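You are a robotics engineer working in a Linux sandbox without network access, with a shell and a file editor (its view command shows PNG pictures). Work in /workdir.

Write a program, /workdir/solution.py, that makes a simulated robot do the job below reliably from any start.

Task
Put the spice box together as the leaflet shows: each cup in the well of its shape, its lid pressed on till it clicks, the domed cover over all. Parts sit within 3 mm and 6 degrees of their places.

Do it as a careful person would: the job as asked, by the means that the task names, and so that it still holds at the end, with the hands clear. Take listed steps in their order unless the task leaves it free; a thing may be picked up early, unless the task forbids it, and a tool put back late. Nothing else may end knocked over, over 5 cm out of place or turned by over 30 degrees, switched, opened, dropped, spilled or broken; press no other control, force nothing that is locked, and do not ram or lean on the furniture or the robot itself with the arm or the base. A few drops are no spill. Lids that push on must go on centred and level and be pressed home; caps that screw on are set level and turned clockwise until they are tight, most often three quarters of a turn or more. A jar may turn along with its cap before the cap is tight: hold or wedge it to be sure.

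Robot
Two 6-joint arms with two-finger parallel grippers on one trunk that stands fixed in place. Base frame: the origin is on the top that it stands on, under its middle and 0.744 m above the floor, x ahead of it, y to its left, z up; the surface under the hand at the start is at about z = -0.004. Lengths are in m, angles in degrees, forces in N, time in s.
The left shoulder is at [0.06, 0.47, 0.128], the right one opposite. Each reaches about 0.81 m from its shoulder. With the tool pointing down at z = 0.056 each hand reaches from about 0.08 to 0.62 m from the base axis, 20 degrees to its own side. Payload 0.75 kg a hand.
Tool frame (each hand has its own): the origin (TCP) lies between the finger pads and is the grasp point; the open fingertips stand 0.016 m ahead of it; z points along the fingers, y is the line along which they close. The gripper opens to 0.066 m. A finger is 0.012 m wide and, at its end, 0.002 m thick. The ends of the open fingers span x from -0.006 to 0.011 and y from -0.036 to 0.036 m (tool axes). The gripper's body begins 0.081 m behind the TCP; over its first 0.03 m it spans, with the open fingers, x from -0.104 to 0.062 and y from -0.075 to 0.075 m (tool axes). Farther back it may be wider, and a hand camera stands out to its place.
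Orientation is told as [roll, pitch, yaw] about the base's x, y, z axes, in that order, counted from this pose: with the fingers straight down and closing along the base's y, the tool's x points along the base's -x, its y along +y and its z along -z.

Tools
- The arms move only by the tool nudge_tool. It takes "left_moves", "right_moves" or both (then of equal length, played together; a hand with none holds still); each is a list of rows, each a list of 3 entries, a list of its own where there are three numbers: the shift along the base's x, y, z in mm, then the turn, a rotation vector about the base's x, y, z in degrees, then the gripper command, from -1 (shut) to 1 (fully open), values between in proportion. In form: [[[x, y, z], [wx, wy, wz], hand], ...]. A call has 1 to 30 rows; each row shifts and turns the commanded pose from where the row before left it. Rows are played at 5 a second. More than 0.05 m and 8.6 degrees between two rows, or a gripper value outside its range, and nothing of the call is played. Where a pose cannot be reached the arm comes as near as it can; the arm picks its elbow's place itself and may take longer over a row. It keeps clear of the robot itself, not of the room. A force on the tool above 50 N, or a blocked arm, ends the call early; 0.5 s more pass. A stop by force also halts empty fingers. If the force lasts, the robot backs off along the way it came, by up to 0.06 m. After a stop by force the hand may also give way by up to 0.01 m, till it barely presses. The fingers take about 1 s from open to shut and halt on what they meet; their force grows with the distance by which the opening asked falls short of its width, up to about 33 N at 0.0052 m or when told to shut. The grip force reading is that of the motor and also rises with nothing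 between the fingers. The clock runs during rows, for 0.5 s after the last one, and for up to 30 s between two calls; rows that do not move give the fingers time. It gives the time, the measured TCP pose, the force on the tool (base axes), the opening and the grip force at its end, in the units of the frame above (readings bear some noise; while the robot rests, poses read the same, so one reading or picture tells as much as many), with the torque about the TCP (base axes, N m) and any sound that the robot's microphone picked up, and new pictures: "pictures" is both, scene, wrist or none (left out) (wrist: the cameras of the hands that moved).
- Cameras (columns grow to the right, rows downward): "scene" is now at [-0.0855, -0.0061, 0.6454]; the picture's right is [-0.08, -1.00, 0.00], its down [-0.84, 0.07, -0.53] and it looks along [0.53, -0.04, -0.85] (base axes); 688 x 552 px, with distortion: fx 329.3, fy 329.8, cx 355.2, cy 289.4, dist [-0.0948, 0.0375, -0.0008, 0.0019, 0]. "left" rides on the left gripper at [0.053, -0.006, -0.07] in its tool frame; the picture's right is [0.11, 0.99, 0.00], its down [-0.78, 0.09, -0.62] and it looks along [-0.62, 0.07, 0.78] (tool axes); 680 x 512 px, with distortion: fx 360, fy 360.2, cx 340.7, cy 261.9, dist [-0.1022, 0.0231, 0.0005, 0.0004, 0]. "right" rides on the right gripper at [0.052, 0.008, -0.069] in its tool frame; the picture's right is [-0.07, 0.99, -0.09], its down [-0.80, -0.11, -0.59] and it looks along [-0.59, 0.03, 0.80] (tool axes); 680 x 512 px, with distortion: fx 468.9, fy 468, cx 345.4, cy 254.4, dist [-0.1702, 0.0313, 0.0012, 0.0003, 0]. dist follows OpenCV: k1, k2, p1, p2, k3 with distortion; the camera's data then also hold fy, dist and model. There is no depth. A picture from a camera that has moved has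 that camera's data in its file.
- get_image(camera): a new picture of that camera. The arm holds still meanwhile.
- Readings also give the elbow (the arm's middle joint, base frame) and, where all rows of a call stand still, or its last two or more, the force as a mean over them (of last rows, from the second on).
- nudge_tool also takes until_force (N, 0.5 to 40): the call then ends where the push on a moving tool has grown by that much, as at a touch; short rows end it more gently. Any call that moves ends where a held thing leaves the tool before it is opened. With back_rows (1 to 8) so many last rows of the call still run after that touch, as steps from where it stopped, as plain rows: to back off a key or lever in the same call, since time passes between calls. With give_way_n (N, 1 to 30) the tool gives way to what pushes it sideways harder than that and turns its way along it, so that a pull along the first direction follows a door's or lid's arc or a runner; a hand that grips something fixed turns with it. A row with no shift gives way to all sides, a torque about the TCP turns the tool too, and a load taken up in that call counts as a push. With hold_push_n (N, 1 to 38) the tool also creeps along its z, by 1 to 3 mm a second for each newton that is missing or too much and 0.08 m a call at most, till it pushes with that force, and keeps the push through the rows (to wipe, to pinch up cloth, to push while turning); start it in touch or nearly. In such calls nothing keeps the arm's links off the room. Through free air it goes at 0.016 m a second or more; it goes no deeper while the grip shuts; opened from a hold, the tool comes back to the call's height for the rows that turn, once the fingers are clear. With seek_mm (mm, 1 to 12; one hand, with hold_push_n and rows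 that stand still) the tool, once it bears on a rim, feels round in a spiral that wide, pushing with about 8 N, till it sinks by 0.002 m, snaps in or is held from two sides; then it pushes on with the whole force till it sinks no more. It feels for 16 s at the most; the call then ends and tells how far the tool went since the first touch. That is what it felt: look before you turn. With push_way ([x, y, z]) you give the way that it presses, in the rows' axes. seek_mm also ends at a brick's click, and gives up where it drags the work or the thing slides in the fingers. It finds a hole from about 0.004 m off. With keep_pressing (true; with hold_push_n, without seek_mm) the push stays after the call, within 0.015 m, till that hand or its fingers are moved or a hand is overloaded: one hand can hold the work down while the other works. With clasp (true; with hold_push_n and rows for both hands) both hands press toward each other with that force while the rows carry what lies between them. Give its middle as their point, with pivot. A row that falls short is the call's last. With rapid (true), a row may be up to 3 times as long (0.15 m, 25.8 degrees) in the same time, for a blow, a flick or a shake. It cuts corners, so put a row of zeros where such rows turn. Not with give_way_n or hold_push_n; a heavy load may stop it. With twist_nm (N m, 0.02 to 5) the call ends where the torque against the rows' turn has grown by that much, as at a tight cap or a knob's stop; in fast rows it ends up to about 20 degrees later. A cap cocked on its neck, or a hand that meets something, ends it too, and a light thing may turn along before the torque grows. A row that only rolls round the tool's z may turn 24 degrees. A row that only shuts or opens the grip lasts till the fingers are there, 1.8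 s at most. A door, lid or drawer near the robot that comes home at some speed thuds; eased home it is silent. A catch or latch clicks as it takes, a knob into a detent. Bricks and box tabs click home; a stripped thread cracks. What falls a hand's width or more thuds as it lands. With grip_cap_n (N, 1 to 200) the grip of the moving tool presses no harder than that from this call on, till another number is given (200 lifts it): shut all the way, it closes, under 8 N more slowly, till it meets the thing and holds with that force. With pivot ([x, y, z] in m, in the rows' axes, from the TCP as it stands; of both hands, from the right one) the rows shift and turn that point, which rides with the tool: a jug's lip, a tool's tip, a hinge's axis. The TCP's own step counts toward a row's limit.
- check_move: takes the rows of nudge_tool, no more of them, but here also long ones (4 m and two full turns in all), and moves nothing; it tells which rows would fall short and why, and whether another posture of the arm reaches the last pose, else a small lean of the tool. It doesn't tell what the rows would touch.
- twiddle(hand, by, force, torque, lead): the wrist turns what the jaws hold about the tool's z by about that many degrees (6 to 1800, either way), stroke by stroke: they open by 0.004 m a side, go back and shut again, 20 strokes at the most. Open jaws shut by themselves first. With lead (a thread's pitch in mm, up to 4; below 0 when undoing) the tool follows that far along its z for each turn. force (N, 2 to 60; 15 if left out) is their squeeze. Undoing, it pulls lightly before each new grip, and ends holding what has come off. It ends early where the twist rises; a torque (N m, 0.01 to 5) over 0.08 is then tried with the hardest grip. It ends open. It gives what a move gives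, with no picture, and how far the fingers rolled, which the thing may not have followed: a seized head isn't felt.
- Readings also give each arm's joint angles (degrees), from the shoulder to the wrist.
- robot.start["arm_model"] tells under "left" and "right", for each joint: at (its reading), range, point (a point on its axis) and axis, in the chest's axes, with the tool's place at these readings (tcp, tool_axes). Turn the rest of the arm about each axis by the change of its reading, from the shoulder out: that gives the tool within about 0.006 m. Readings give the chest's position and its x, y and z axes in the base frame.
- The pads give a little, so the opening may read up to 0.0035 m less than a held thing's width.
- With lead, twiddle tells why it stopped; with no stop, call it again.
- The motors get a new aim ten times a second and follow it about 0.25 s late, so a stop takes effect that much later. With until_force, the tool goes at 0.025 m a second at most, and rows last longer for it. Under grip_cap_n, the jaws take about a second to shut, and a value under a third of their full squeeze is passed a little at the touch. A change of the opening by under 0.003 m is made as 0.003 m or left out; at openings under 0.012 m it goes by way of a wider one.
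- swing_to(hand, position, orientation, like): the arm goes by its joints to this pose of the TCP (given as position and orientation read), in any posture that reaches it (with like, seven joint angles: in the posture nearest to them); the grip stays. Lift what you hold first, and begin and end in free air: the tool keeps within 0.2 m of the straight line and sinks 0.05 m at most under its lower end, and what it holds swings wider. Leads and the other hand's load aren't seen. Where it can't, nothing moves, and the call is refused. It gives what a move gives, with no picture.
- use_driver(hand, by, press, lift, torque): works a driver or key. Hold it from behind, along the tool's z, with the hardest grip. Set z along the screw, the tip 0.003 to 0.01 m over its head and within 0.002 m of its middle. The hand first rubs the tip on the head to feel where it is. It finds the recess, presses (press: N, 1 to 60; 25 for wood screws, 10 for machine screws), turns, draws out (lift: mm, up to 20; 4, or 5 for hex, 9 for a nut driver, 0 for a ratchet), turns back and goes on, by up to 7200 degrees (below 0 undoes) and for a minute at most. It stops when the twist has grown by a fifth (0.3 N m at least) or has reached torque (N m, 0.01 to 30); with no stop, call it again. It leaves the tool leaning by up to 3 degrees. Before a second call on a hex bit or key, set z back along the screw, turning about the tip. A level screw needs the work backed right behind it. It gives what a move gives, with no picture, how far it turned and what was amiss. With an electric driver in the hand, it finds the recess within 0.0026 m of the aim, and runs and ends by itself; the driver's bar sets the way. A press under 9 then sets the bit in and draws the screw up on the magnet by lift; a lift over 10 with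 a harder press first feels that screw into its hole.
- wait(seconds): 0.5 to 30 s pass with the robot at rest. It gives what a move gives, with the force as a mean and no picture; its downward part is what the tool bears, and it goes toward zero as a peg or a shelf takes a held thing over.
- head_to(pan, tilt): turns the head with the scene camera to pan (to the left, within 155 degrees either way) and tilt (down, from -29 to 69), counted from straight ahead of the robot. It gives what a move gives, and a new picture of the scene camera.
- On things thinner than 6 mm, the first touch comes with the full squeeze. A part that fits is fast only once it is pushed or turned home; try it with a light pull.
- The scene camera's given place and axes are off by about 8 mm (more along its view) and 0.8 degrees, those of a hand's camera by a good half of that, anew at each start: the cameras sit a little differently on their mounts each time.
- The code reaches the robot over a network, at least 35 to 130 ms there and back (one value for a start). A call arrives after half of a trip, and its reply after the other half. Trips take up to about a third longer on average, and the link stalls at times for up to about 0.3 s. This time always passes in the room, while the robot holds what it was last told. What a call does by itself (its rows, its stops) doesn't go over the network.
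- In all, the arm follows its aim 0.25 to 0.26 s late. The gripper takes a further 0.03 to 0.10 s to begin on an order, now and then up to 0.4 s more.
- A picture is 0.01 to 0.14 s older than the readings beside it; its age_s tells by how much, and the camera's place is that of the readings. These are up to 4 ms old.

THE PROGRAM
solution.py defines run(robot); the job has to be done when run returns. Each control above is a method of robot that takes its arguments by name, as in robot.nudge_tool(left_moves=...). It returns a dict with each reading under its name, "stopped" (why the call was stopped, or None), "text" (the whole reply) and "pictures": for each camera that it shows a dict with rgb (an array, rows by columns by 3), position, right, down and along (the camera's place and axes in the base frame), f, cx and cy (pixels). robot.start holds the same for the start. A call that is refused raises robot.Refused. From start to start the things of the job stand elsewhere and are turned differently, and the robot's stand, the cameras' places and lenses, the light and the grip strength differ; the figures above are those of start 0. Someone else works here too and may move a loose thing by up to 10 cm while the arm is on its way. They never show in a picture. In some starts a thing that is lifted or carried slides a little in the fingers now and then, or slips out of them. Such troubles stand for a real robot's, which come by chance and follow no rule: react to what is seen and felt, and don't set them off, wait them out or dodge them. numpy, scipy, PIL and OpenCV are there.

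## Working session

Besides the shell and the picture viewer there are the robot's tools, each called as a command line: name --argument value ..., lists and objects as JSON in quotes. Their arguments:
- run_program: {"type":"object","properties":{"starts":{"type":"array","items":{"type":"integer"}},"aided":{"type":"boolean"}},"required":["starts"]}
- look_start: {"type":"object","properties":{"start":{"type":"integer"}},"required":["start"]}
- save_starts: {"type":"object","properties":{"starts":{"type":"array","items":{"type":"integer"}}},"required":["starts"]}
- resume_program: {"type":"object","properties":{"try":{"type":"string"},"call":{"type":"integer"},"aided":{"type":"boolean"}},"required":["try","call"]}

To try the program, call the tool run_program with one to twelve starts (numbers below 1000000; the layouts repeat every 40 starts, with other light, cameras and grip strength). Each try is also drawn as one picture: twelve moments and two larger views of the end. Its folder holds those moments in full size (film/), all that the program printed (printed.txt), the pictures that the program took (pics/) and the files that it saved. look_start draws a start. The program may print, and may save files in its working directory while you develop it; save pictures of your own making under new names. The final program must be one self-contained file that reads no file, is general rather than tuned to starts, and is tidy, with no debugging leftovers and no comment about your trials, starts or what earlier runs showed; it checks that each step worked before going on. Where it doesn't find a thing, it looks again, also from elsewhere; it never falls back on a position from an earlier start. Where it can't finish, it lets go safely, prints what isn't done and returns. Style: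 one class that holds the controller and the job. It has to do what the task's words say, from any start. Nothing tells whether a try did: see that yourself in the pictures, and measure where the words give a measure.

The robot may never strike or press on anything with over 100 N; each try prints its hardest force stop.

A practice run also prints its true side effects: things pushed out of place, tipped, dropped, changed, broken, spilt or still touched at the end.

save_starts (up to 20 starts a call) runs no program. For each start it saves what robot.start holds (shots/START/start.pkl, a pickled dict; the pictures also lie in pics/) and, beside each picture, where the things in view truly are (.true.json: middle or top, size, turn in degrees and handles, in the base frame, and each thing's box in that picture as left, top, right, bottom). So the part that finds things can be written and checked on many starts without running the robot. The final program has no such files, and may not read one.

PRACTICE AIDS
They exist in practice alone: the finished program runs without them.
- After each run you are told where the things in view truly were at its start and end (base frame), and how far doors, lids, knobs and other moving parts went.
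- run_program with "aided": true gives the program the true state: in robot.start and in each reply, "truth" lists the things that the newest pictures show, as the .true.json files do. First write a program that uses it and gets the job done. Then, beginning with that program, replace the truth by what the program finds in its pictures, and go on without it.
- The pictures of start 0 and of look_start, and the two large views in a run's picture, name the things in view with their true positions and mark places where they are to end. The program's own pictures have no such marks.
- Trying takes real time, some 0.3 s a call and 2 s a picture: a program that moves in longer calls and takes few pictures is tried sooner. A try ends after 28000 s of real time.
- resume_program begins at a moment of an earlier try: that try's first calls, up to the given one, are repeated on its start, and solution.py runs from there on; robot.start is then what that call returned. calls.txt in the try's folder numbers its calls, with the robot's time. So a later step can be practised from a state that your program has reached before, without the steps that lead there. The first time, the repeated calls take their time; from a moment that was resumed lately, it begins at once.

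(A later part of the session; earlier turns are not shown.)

```bash
cd /workdir; wc -l src/*.py; cat src/1_head.py
```

```text
  319 src/1_head.py
   52 src/2_init.py
  117 src/3_move.py
  126 src/4_plan.py
  220 src/5_see.py
  296 src/6_find.py
  133 src/7_choose.py
  269 src/8_job.py
 1532 total
"""Put the spice box together: cups into their wells, lids pressed on, the cover over all.

Lengths are in mm and angles in degrees. A pose is a 4x4 matrix, in the robot's base frame
unless said otherwise. A part's own frame has its origin under its middle and z up.
"""
import contextlib
import itertools
import math
import re
from collections import namedtuple
from types import SimpleNamespace

import cv2
import numpy as np
from numpy.linalg import inv, norm
from scipy.optimize import least_squares
from scipy.spatial import ConvexHull

# The arms: base yaw, shoulder, elbow, forearm roll, wrist pitch, wrist roll.
SHOULDERS = {"left": np.array([60., 470., 128.]), "right": np.array([60., -470., 128.])}
UPPER_ARM, FOREARM, HAND = 305.94, 300., 199.7
JOINT_MIN = np.array([-150., -70., 18., -110., 15., -168.])
JOINT_MAX = np.array([150., 78., 160., 110., 121., 168.])
FRICTION = np.array([.28, .7, .42, .1, .12, .3])  # how far a joint trails its command
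SOFTNESS = np.array([.6, .185, .215, 1.2, .9, 2.])  # how far it gives way per N m
LIFTING_DRAG = 4.4  # N: what the joints' friction adds to the weight that a rising hand reads
PARKED = np.array([0., -25., 120., 0., 85., 0.])
LEVEL = np.eye(4)
DOWN = np.diag([-1., 1., -1., 1.])  # the tool with its fingers straight down
PINCH = np.array([4., 0., 9.])  # where the fingers hold a part, in the tool's frame
OPEN = 66.
HAND_BALLS = np.array(  # x, y, z, radius: the gripper's body, its camera and the wrist
    [(x, y, -97, 16) for x in (-90, -55, -20, 15, 50) for y in (-62, -31, 0, 31, 62)]
    + [(66, -14, -76, 22), (66, 14, -76, 22), (-95, 0, -135, 34), (0, 0, -140, 45),
       (0, 0, -200, 45)], float)
FINGER_BALLS = [(0, 14, 2), (8, 14, 2), (3, 0, 5), (3, -18, 10), (2, -45, 18)]  # x, z, radius
MAST = [(0, 0, 54, 44), (0, 0, 44, 56), (0, 0, 33, 100), (-5, 0, 20, 160), (-25, 0, 20, 240),
        (-50, 0, 22, 340), (-80, 0, 25, 900)]  # x, y, radius, top
HOUSINGS = [(x, y, radius, top) for y in (470, -470)
            for x, radius, top in ((60, 66, 105), (-40, 55, 75), (-100, 55, 75))]
ARM_FOOT = np.array([162., 368., 23.])  # the front, inner, upper corner of an arm's foot plate

# The parts at their usual size. A shape: half length, half width, corners, greatest radius,
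# the turn that repeats it and the turn between two ways to grip it.
Shape = namedtuple("Shape", "length width corners radius repeat grip_step")
SHAPES = {"square": Shape(17.1, 17.1, 4, 23.2, 90, 90),
          "round": Shape(19.95, 19.95, 0, 20, 15, 15),
          "oval": Shape(22.3, 15.6, 0, 22.3, 180, 90),
          "hexagonal": Shape(18.5, 18.5, 6, 21.3, 60, 60)}  # in the leaflet's order
WELLS = {"square": (1, 1, 0), "round": (-1, 1, 0), "oval": (1, -1, 45), "hexagonal": (-1, -1, 0)}
WELL_PITCH, WELL_PLAY, WELL_FLOOR = 32.3, .9, 5.
HEIGHTS = {"base": 16., "cup": 34.05, "lid": 19.7, "cover": 97.}
WALL, FLOOR = 1.2, 1.6  # how thick a cup is
PLUG, PLATE, LEDGE = 4., 6.5, 2.1  # where a lid's plug and plate end, and the plate's overhang
BASE_PROFILE = [(77.8, 0.), (79.5, 1.5), (79.5, 6.9), (78.5, 8.8)]
PLATE_PROFILE = [(74.5, 8.8), (74.5, 16.)]
DOME_PROFILE = [(78., .5), (77.9, 43.8), (73.7, 51.2), (69.6, 55.6), (64., 59.6), (50., 63.5),
                (25., 68.5)]
COVER_KNOB = [(9.3, 79.6), (11.3, 82.1), (11.4, 92.1), (10.3, 94.8), (8.4, 96.6)]
LID_KNOB = [(5.9, 9.9), (6.8, 11.5), (6.8, 17.3), (6.3, 18.6), (5.2, 19.6)]

# How high a part is gripped, how far over its seat it is brought, how deep it goes in, and the
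# forces in N with which the grip pushes it there.
Handling = namedtuple("Handling", "grip hover entry pushes")
HANDLING = {"cup": Handling(24., 46., 11., (11,)),
            "lid": Handling(15.5, 40., 4., (10, 17, 24, 29, 33, 37, 40, 43, 46)),
            "cover": Handling(84., 62., 7.2, (10,))}
TOPPLED_GRIP = {"cup": 18.7, "lid": 5.}  # where along its axis a toppled part is gripped
SAFE_TILT = {"cup": 42., "lid": 63., "cover": 50.}  # let go at this tilt, a part stands up
Way = namedtuple("Way", "effort arm grasp goal final")  # final: the goal is the part's seat
LEANS = np.array([0., -12., 12., -24., 24., -36., 36.])
GREATEST_LEAN = 41.  # beyond it the hand would come too near to the table
RIGHTING_LEANS = (40, 34, 27, 20, 10, 0, -15)  # of a hand that takes a toppled part
TURNS = np.arange(0, 360, 15)
DETOURS = [  # how high a way leads, how far it is drawn in toward the shoulder, how far forward
    (100, 0, 0), (100, .3, 0), (150, 0, 0), (150, .3, 0), (100, .6, 0), (150, .6, 0), (200, 0, 0),
    (200, .3, 0), (200, .6, 0), (130, 0, 70), (130, 0, 140), (170, .2, 140), (170, .2, 210),
    (150, 1, 0), (200, 1, 0), (260, .5, 0), (0, 0, 0)]
GAPE = 14.  # how much wider than a part the fingers open
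RELAY_EFFORT = 4.  # what it counts to set a part down and take it anew
SETBACK_EFFORT = 1.5  # what it counts to try a posture again after trouble in it
PLAIN, HOLE, FACE, RIM = range(4)  # edges: any, darker inside, redder inside, a thin bright bead
ROUND = np.arange(48) * np.pi / 24


class Trouble(Exception):
    """A step did not work out and has to be looked at again."""


def pose(shift=(0, 0, 0), turn=(0, 0, 0)):
    result = np.eye(4)
    result[:3, :3] = cv2.Rodrigues(np.radians(np.array(turn, float)))[0]
    result[:3, 3] = shift
    return result


def turn_of(frame):
    return np.degrees(cv2.Rodrigues(frame[:3, :3].copy())[0].ravel())


def yaw_of(frame):
    return math.degrees(math.atan2(frame[1, 0], frame[0, 0]))


def tilt_of(frame):
    return math.degrees(math.acos(np.clip(frame[2, 2], -1, 1)))


def apply(frame, points):
    return points @ frame[:3, :3].T + frame[:3, 3]


def raised(frame, height):
    return pose((0, 0, height)) @ frame


def spin(angle):
    return pose(turn=(0, 0, angle))


def upright(frame):
    return pose(frame[:3, 3], (0, 0, yaw_of(frame)))


def toppled(frame):
    return tilt_of(frame) > GREATEST_LEAN


def between(start, end, share):
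    result = pose(turn=turn_of(end @ inv(start)) * share) @ start
    result[:3, 3] = start[:3, 3] + (end[:3, 3] - start[:3, 3]) * share
    return result


def unit(vectors):
    return vectors / np.maximum(norm(vectors, axis=-1, keepdims=True), 1e-9)


def link_frames(shoulder, joints):
    """The frames at the six joints and, last, the tool's."""
    frames = [pose(shoulder, (0, 0, joints[0]))]
    for length, axis, angle in zip((0, UPPER_ARM, FOREARM, 0, 0), (1, 1, 2, 1, 2), joints[1:]):
        frames.append(frames[-1] @ pose((0, 0, length), np.eye(3)[axis] * angle))
    return frames + [frames[-1] @ pose((0, 0, HAND))]


def forward(shoulder, joints):
    return link_frames(shoulder, joints)[-1]


def inverse(shoulder, tool, least_bend=0.):
    """Joint angles for a tool pose; out of reach, the arm points at it with the least bend."""
    x, y, z = tool[:3, 3] - HAND * tool[:3, 2] - shoulder
    cosine = (x * x + y * y + z * z - UPPER_ARM ** 2 - FOREARM ** 2) / (2 * UPPER_ARM * FOREARM)
    elbow = max(math.acos(max(-1., min(1., cosine))), math.radians(least_bend))
    lean = math.atan2(FOREARM * math.sin(elbow), UPPER_ARM + FOREARM * math.cos(elbow))
    arm = np.degrees([math.atan2(y, x), math.atan2(math.hypot(x, y), z) - lean, elbow])
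    wrist = (pose(turn=(0, 0, arm[0])) @ pose(turn=(0, arm[1] + arm[2], 0))).T @ tool
    rolls = np.degrees(np.arctan2([wrist[1, 2], wrist[2, 1]], [wrist[0, 2], -wrist[2, 0]]))
    return np.array([*arm, rolls[0], tilt_of(wrist), rolls[1]])


def sag(joints):
    """What has to be added to the joints' command to bear the arm's own weight."""
    upper, fore, roll, pitch = np.radians([joints[1], joints[1] + joints[2], joints[3], joints[4]])
    sin, cos = math.sin, math.cos
    out = sin(fore) * cos(pitch) + cos(fore) * sin(pitch) * cos(roll)
    return np.array([0, -.78 * sin(upper) - .5 * sin(fore) - .08 * out, -.6 * sin(fore) - .1 * out,
                     .69 * sin(fore) * sin(pitch) * sin(roll),
                     -.43 * (cos(fore) * sin(pitch) + sin(fore) * cos(pitch) * cos(roll)), 0])


def arm_balls(shoulder, joints, opening):
    """The forearm, the hand and the fingers as balls: x, y, z, radius."""
    frames = link_frames(shoulder, joints)
    forearm = np.linspace([*frames[2][:3, 3], 40], [*frames[3][:3, 3], 40], 5)
    fingers = np.array([(x, sign * (opening / 2 + radius), z, radius)
                        for x, z, radius in FINGER_BALLS for sign in (1, -1)])
    return forearm, *(np.c_[apply(frames[-1], balls[:, :3]), balls[:, 3]]
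                      for balls in (HAND_BALLS, fingers))


def tool_at(place, yaw, lean, point=PINCH):
    """The tool pose that brings a point of the tool to a place; lean > 0 lowers the camera."""
    return pose(place, (0, 0, yaw)) @ pose(turn=(0, -lean, 0)) @ DOWN @ pose(-point)


def hovering(part, tool, empty=True):
    """Where the tool stops on its way to a pose at a part, with empty fingers or holding it."""
    height = HANDLING[part.kind].hover
    return tool @ pose((10, 0, -height)) if empty else raised(tool, height)


def ring(radius, height):
    return np.c_[radius * np.cos(ROUND), radius * np.sin(ROUND), np.full(len(ROUND), height)]


def outline(shape, height, grow=0.):
    """Points round an ellipse, or round a polygon with blunt corners and a flat toward y."""
    length, width, corners, radius, _, _ = SHAPES[shape]
    if not corners:
        return ring(1, height) * (length + grow, width + grow, 1)
    half = np.pi / corners
    off_flat = (ROUND - np.pi / 2 + half) % (2 * half) - half
    return ring(np.minimum((width + grow) / np.cos(off_flat), radius + grow), height)


def solid(*point_sets):
    """The convex body round some points: its corners and the planes of its faces."""
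    hull = ConvexHull(np.vstack(point_sets))
    return SimpleNamespace(points=hull.points[hull.vertices],
                           planes=np.unique(hull.equations.round(4), axis=0))


def turned(profile):
    return solid(*(ring(*step) for step in profile))


def well_pose(shape, scale=1.):
    x, y, yaw = WELLS[shape]
    return pose(np.array([x * WELL_PITCH, y * WELL_PITCH, WELL_FLOOR]) * scale, (0, 0, yaw))


def make_part(kind, shape=None):
    """A part's model and what is known of its place.

    solids: its convex bodies; outlined: those whose outline shows; loops and underside: its
    edges seen from above and from below; side_tilt: its tilt when it lies on its side.
    """
    top, mouth, underside, side_tilt = HEIGHTS[kind], None, [], 90.
    if kind == "base":
        solids = [turned(BASE_PROFILE), turned(PLATE_PROFILE)]
        outlined = [turned(BASE_PROFILE + PLATE_PROFILE)]
        loops = [(apply(well_pose(well), outline(well, top - WELL_FLOOR, WELL_PLAY)), HOLE)
                 for well in WELLS]
    elif kind == "cup":
        solids = outlined = [solid(outline(shape, 0), outline(shape, top))]
        mouth = solid(outline(shape, top - 1, -2 * WALL), outline(shape, top, -2 * WALL))
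        loops = [(outline(shape, top - .25, -WALL / 2), RIM), (outline(shape, FLOOR, -WALL), PLAIN)]
        underside = [(outline(shape, 0), PLAIN)]
    elif kind == "lid":
        plug, edge = outline(shape, 0, -LEDGE), outline(shape, PLUG)
        solids = [solid(plug, edge, outline(shape, PLATE)), turned(LID_KNOB)]
        outlined = solids[1:]
        loops = [(ring(*LID_KNOB[-1])[::2], PLAIN), (outline(shape, PLATE, .2), FACE)]
        underside = [(plug[::-1], FACE), (edge[::-1], FACE)]
        side_tilt += max(math.degrees(math.atan2(height - PLATE, SHAPES[shape].width - radius))
                         for radius, height in LID_KNOB)
    else:
        solids = outlined = [turned(DOME_PROFILE), turned(COVER_KNOB)]
        loops = [(ring(*COVER_KNOB[-1]), PLAIN)]
    return SimpleNamespace(
        name=f"{shape} {kind}" if shape else kind, kind=kind, shape=shape, solids=solids,
        points=np.vstack([body.points for body in solids]), outlined=outlined, loops=loops,
        underside=underside, mouth=mouth, side_tilt=side_tilt,
        repeat=360 if kind == "base" else SHAPES[shape or "round"].repeat,
        pose=None, on_base=np.eye(4) if kind == "base" else None, seated=kind == "base", presses=0)


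FINGER = solid([(x, y, 16) for x in (-1, 9.5) for y in (0, 2.5)],
               [(x, y, -42) for x in (-16, 20) for y in (0, 26)],
               [(x, y, -62) for x in (-22, 24) for y in (0, 36)])


def to_pixels(view, points):
    local = apply(inv(view.pose), points)
    depth = np.maximum(local[..., 2], 1.)
    x, y = local[..., 0] / depth, local[..., 1] / depth
    square = np.minimum(x * x + y * y, 3.)
    k1, k2, p1, p2, k3 = view.distortion
    radial = 1 + square * (k1 + square * (k2 + square * k3))
    bent = [x * radial + 2 * p1 * x * y + p2 * (square + 2 * x * x),
            y * radial + 2 * p2 * x * y + p1 * (square + 2 * y * y)]
    return np.stack(bent, -1) * view.focal + view.centre


def to_plane(view, pixels, offset, normal=(0, 0, 1)):
    """Where the rays through some pixels meet the plane normal . x = offset."""
    bent = ((np.asarray(pixels, float) - view.centre) / view.focal).reshape(-1, 1, 2)
    flat = cv2.undistortPoints(bent, np.eye(3), view.distortion)[:, 0]
    rays = np.c_[flat, np.ones(len(flat))] @ view.pose[:3, :3].T
    eye = view.pose[:3, 3]
    return eye + rays * ((offset - eye @ normal) / (rays @ normal))[:, None]


def sample(image, pixels):
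    return cv2.remap(image, pixels.astype(np.float32), None, cv2.INTER_LINEAR)


def hidden(points, eye, planes, grow):
    """Which points a convex solid, grown a little, hides from the eye (all in its frame)."""
    outside = points @ planes[:, :3].T + planes[:, 3] - grow
    slope = (eye - points) @ planes[:, :3].T + 1e-9
    crossing = -outside / slope
    enter = np.where(slope < 0, crossing, 0).max(1)
    leave = np.where(slope > 0, crossing, 1).min(1)
    return np.maximum(enter, 0) < np.minimum(leave, 1)


def disc_middles(points, radius):
    """Where a disc may lie in a patch of points: in its middle, or at an end if it is long."""
    middle = points.mean(0)
    axes = np.linalg.svd(points - middle, full_matrices=False)[2]
    along, across = axes @ (points - middle).T
    ends = [along.min() + radius, along.max() - radius] if np.ptp(along) > 2.5 * radius else []
    return [middle + axes[0] * shift for shift in (0, *ends) if np.ptp(across) > radius]


def silhouette(points, pixels, spacing):
    """Evenly spaced points, with their tangents, on the outline of a convex solid."""
    corners = points[cv2.convexHull(pixels.astype(np.float32), returnPoints=False).ravel()]
    sides = np.roll(corners, -1, 0) - corners
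    begins = np.r_[0, np.cumsum(norm(sides, axis=1))]
    along = np.arange(spacing / 2, begins[-1], spacing)
    index = np.searchsorted(begins, along) - 1
    tangents = unit(sides[index])
    return corners[index] + tangents * (along - begins[index])[:, None], tangents
```

```bash
cd /workdir; cat src/2_init.py src/3_move.py src/4_plan.py
```

```text
class SpiceBoxJob:
    """The controller and the job."""

    def __init__(self, robot):
        self.robot = robot
        self.reading = robot.start
        self.scale, self.table, self.cover_weight = 1., -4., 4.
        self.head_error = np.eye(4)
        self.base, self.cover = make_part("base"), make_part("cover")
        self.cups = {shape: make_part("cup", shape) for shape in SHAPES}
        self.lids = {shape: make_part("lid", shape) for shape in SHAPES}
        self.parts = [self.base, *self.cups.values(), *self.lids.values(), self.cover]
        self.leaflet = self.grey = self.blue = None
        self.table_edges, self.strays = [], []
        self.base_is_rough = self.clicked = False
        self.arms = []
        for side, shoulder in SHOULDERS.items():
            arm = SimpleNamespace(side=side, shoulder=shoulder, offsets=np.zeros(6),
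                                  mount_error=np.eye(4), grip=1., held=None, in_hand=None,
                                  bias=np.zeros(6), force=np.zeros(3), setbacks=[])
            arm.command = self.joints(arm)
            camera = self.camera_pose(robot.start["pictures"][side])
            arm.mount = inv(self.read_pose(arm)) @ camera
            self.arms.append(arm)

    # ---- Readings

    def read_pose(self, arm):
        roll, pitch, yaw = self.reading[arm.side + "_orientation"]
        place = np.array(self.reading[arm.side + "_position"]) * 1000
        return pose(place, (0, 0, yaw)) @ pose(turn=(0, pitch, 0)) @ pose(turn=(roll, 0, 0)) @ DOWN

    def joints(self, arm):
        """The true joint angles: those read, corrected by the calibration."""
        return inverse(SHOULDERS[arm.side], self.read_pose(arm)) + arm.offsets

    def tool(self, arm):
        return forward(arm.shoulder, self.joints(arm))

    def opening(self, arm):
        return self.reading[arm.side + "_grip_width"] * 1000

    def holder(self, part):
        return next((arm for arm in self.arms if arm.held is part), None)

    @staticmethod
    def camera_pose(picture):
        left, _, right = np.linalg.svd(np.array([picture[k] for k in ("right", "down", "along")]).T)
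        result = pose(np.array(picture["position"]) * 1000)
        result[:3, :3] = left @ right
        return result

    # ---- Moving

    @staticmethod
    def steps(arm, commands):
        """The tool's shift and turn from each joint command to the next."""
        tools = [forward(SHOULDERS[arm.side], command) for command in (arm.command, *commands)]
        return [((b - a)[:3, 3], turn_of(b @ inv(a))) for a, b in zip(tools, tools[1:])]

    def play(self, arm, commands):
        """Send a list of joint commands as rows of shifts and turns, and listen for a click."""
        rows, origins = [], []
        for origin, (shift, turn) in zip((arm.command, *commands), self.steps(arm, commands)):
            count = 1 + int(max(norm(shift) / 48, norm(turn) / 8.3))
            rows += [[(shift / count).tolist(), (turn / count).tolist(), arm.grip]] * count
            origins += [origin] * count
        for first in range(0, len(rows), 30):
            self.reading = self.robot.nudge_tool(**{arm.side + "_moves": rows[first:first + 30]})
            self.clicked |= bool(re.search("heard:.*(snap|click)", self.reading["text"]))
            short = re.search(r"out of reach.*?row (\d+)", self.reading["text"])
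            if self.reading["stopped"]:
                arm.command = self.joints(arm) - arm.offsets + sag(self.joints(arm))
                arm.force = np.zeros(3)
                raise Trouble(self.reading["stopped"])
            if short:
                arm.command = origins[first + int(short[1]) - 1]
                self.synchronise(arm)
                raise Trouble(f"the {arm.side} arm is at its limit")
        arm.command = commands[-1]

    def follow(self, arm, path, forces=None):
        """Go through true joint angles, leading the soft joints by their sag and friction.

        forces: for each of them, the force in N with which the fingers are to press.
        """
        last = self.joints(arm)
        lead = np.clip(arm.command + arm.offsets - last - sag(last) - arm.bias, -FRICTION, FRICTION)
        load, commands = np.array([0, 0, self.cover_weight * (arm.held is self.cover)]), []
        for joints, force in zip(path, forces or [load] * len(path)):
            moving = abs(joints - last) > .06
            lead = np.where(moving, np.sign(joints - last) * FRICTION, lead)
            last = np.where(moving, joints, last)
            *frames, tool = link_frames(arm.shoulder, joints)
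            torques = [np.cross(frame[:3, axis], apply(tool, PINCH) - frame[:3, 3]) @ force / 1000
                       for frame, axis in zip(frames, (2, 1, 1, 2, 1, 2))]
            extra = sag(joints) + arm.bias + lead + SOFTNESS * torques
            commands.append(joints - arm.offsets + extra)
            arm.force = force
        self.play(arm, commands + commands[-1:])

    def line(self, arm, start, goal, step):
        """Joint angles along a straight line of the tool."""
        length = max(norm(goal[:3, 3] - start[:3, 3]), 3 * norm(turn_of(goal @ inv(start))))
        shares = np.linspace(0, 1, 2 + int(length / step))[1:]
        return [inverse(arm.shoulder, between(start, goal, share), 12.) for share in shares]

    def slide(self, arm, goal, step=8.):
        self.follow(arm, self.line(arm, self.tool(arm), goal, step))

    def settle(self, arm, goal, sideways=.7, upward=2., tries=4):
        """Go straight to a pose in free air and correct until the readings are close to it."""
        for _ in range(tries):
            self.slide(arm, goal, 5.)
            miss = apply(self.tool(arm), PINCH) - apply(goal, PINCH)
            if norm(miss[:2]) < sideways and abs(miss[2]) < upward:
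                return
            arm.bias += .4 * np.clip(inverse(arm.shoulder, goal) - self.joints(arm), -.5, .5)
        if norm(miss) > 7:
            raise Trouble(f"the {arm.side} hand does not get where it should")

    def set_grip(self, arm, opening):
        arm.grip = float(np.clip((opening - 33) / 33, -1, 1))
        self.play(arm, [arm.command] * 3)

    def travel(self, arm, goal):
        """Go to a tool pose round the things in the way, with the other arm parked."""
        self.withdraw(but=arm)
        arm.bias = np.zeros(6)
        self.follow(arm, self.route(arm, goal))
        self.check_scene()

    def lift_hands(self):
        """Raise both hands over all that stands on the table, and away from the arms' feet."""
        for arm in self.arms:
            tool = self.tool(arm)
            rise = self.table + (170 if arm.held is self.cover else 140) - tool[2, 3]
            outward = (tool[:3, 3] - arm.shoulder) * (1, 1, 0)
            goal = pose(unit(outward) * 25 * (norm(outward) < 200)) @ raised(tool, rise)
            if rise > 5:
                self.follow(arm, np.minimum(self.line(arm, tool, goal, 12.), JOINT_MAX))
                self.synchronise(arm)

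    def withdraw(self, but=None):
        """Park the arms."""
        for arm in self.arms:
            if arm is not but and abs(self.joints(arm) - PARKED).max() > 8:
                arm.bias = np.zeros(6)
                self.follow(arm, self.route(arm, forward(arm.shoulder, PARKED)))
                self.synchronise(arm)

    def synchronise(self, arm):
        """Make the robot's commanded pose equal to the one tracked here."""
        tool = forward(SHOULDERS[arm.side], arm.command)
        turn = tool @ DOWN
        angles = np.degrees([math.atan2(turn[2, 1], turn[2, 2]), -math.asin(turn[2, 0])])
        self.reading = self.robot.swing_to(
            hand=arm.side, position=(tool[:3, 3] / 1000).tolist(),
            orientation=[*angles.tolist(), yaw_of(turn)],
            like=list(self.reading[arm.side + "_joint angles"]))

    def fold_arms(self):
        """Draw both hands straight back toward their shoulders and out of the scene's view."""
        for arm in sorted(self.arms, key=lambda arm: -self.joints(arm)[2]):
            start = self.joints(arm)
            drawn_in = np.r_[start[0], PARKED[1:5], start[5]]
            self.follow(arm, self.sweep(arm, [start, drawn_in, PARKED]))
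            self.synchronise(arm)

    # ---- Planning

    def posts(self, skip=()):
        """What stands on the table, as upright cylinders: x, y, radius, top."""
        found = MAST + HOUSINGS + [(*spot[:2], 30, self.table + 45) for spot in self.strays]
        held = [arm.held for arm in self.arms]
        for part in self.parts:
            if part.pose is None or any(part is other for other in (*skip, *held)):
                continue
            steps = {"base": [(81, 16)], "cup": [(23, 35)], "lid": [(23, 6), (7, 20)],
                     "cover": [(80, 56), (62, 70), (13, 97)]}[part.kind]
            found += [(*part.pose[:2, 3], radius * self.scale, part.pose[2, 3] + top * self.scale)
                      for radius, top in steps]
        return np.array(found, float)

    def room(self, balls, posts):
        """The least distance of some balls from posts, the arms' feet, leaflet and wall."""
        aside = norm(balls[:, None, :2] - posts[:, :2], axis=2) - posts[:, 2]
        off_foot = (np.c_[balls[:, 0], abs(balls[:, 1]), balls[:, 2]] - ARM_FOOT) * (1, -1, 1)
        gaps = [np.maximum(aside, balls[:, 2:3] - posts[:, 3]).min(1),
                norm(np.maximum(off_foot, 0), axis=1) + np.minimum(off_foot.max(1), 0)]
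        gaps += [-(balls[:, :2] @ edge[:2] + edge[2]) for edge in self.table_edges if edge[0] > .8]
        if self.leaflet:
            x, y, z = apply(inv(self.leaflet.pose), balls[:, :3]).T
            gaps.append(np.maximum.reduce([-x, abs(y) - self.leaflet.half, z - 310]))
        return (np.min(gaps, 0) - balls[:, 3]).min()

    def clearance(self, arm, joints, posts, opening):
        """The room round the arm's body and round its fingers."""
        forearm, hand, fingers = arm_balls(arm.shoulder, joints, opening)
        body, across = np.vstack([forearm, hand]), spin(joints[0])[:3, 1]
        motors = np.array([[*(arm.shoulder + y * across)[:2], 32, 200] for y in (-28, 0, 28)])
        over_table = (body[:, 2] - body[:, 3]).min() - self.table
        return (min(self.room(body, posts), self.room(hand, motors), over_table),
                self.room(fingers, posts))

    def effort(self, arm, tool, posts, opening=OPEN, finger_room=2.):
        """How awkward a tool pose is for an arm; infinite if it is out of reach or too tight."""
        joints = inverse(arm.shoulder, tool)
        limit = np.minimum(joints - JOINT_MIN, JOINT_MAX - joints)
        if limit.min() < 3:
            return math.inf
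        body, fingers = self.clearance(arm, joints, posts, opening)
        if body < 8 or fingers < finger_room:
            return math.inf
        strains = np.r_[(35 - body) / 12, (finger_room + 6 - fingers) / 5, (20 - limit) / 12,
                        abs(joints[5]) / 250, abs(joints - arm.command)[[0, 5]] / (90, 250)]
        setbacks = [cost for posture, cost in arm.setbacks if abs(joints - posture).max() < 6]
        return (np.maximum(strains, 0) ** 2).sum() + sum(setbacks)

    def vet(self, arm, tool):
        """Ask the robot whether it would go a little past a tool pose, and remember a refusal."""
        self.withdraw(but=arm)
        inward = unit((arm.shoulder - tool[:3, 3]) * (1, 1, 0))
        joints = inverse(arm.shoulder, pose(5 * inward) @ tool)
        folded = np.r_[joints[0], PARKED[1:3], joints[3:]]
        commands = np.vstack([np.linspace(a, b, 5)[1:] for a, b in (
            (arm.command, folded), (folded, joints - arm.offsets + sag(joints)))])
        rows = [[shift.tolist(), turn.tolist(), arm.grip]
                for shift, turn in self.steps(arm, commands)]
        short = re.search(r"fall short: row ([\d, ]+)",
                          self.robot.check_move(**{arm.side + "_moves": rows})["text"])
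        if short and str(len(rows)) in re.findall(r"\d+", short[1]):
            arm.setbacks.append((joints, math.inf))
            return False
        return True

    def sweep(self, arm, corners):
        """Joint angles, a row apart, through some postures, with a gentle start and stop."""
        dense = np.vstack([np.linspace(a, b, 8) for a, b in zip(corners, corners[1:])])
        tools = [forward(arm.shoulder, joints) for joints in dense]
        rows = np.cumsum([0] + [max(norm(b[:3, 3] - a[:3, 3]) / 34, norm(turn_of(b @ inv(a))) / 7)
                                for a, b in zip(tools, tools[1:])])
        index = np.arange(int(rows[-1]) + 4)
        pace = np.cumsum(np.minimum(1, np.minimum(index + 1, index[::-1] + 1) / 4))
        return np.array([np.interp(pace / pace[-1] * rows[-1], rows, joint) for joint in dense.T]).T

    def route(self, arm, goal):
        """The shortest way with room, among ways that rise and draw in by various amounts."""
        posts = self.posts()

        def room(joints):
            least = min(self.clearance(arm, joints, posts, self.opening(arm)))
            if arm.held:
                frame = forward(arm.shoulder, joints) @ arm.in_hand
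                points = apply(frame, arm.held.solids[0].points * self.scale)
                least = min(least, self.room(np.c_[points, np.zeros(len(points))], posts),
                            points[:, 2].min() - self.table)
            return min(least, forward(arm.shoulder, joints)[2, 3] - 18 - self.table)

        def detour(tool, height, share, ahead):
            result = tool.copy()
            out = tool[:2, 3] - arm.shoulder[:2] + (ahead, 0)
            result[:2, 3] = arm.shoulder[:2] + out + (unit(out) * 290 - out) * share
            result[2, 3] = max(tool[2, 3], self.table + height)
            return np.clip(inverse(arm.shoulder, result, lowest[2]), lowest, highest)

        start = self.tool(arm)
        first, last = inverse(arm.shoulder, start), inverse(arm.shoulder, goal)
        lowest, highest = np.min([JOINT_MIN, first, last], 0), np.max([JOINT_MAX, first, last], 0)
        best, best_margin = None, -math.inf
        for amounts in DETOURS:
            path = self.sweep(arm, [first, detour(start, *amounts), detour(goal, *amounts), last])
            rooms, index = np.array([room(joints) for joints in path]), np.arange(len(path))
            near_ends = np.minimum(room(first) + index / 2, room(last) + index[::-1] / 2) - 3
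            margin = (rooms - np.minimum(near_ends + index * index[::-1] / len(path), 22)).min()
            if margin > best_margin and (rooms > np.minimum(near_ends, 7)).all():
                best, best_margin = path, margin
            if margin >= 0:
                break
        if best is None:
            arm.setbacks.append((last, 2 * RELAY_EFFORT))
            raise Trouble(f"no free way for the {arm.side} arm")
        return best

    def viewpoints(self, arm, point, distances, leans):
        """Tool poses from which a camera sees a point clear of the fingers, easiest first."""
        posts, found = self.posts(), []
        eye = (arm.mount @ arm.mount_error)[:3, 3]
        for yaw, lean, distance in itertools.product(range(0, 360, 20), leans, distances):
            tool = tool_at(point, yaw, lean, eye + distance * unit(np.array([-.45, 0, 1])))
            effort = self.effort(arm, tool, posts, finger_room=22.)
            if effort < 4:
                found.append((effort + abs(lean - leans[0]) / 20 + distance / distances[0], tool))
        return sorted(found, key=lambda entry: entry[0])
```

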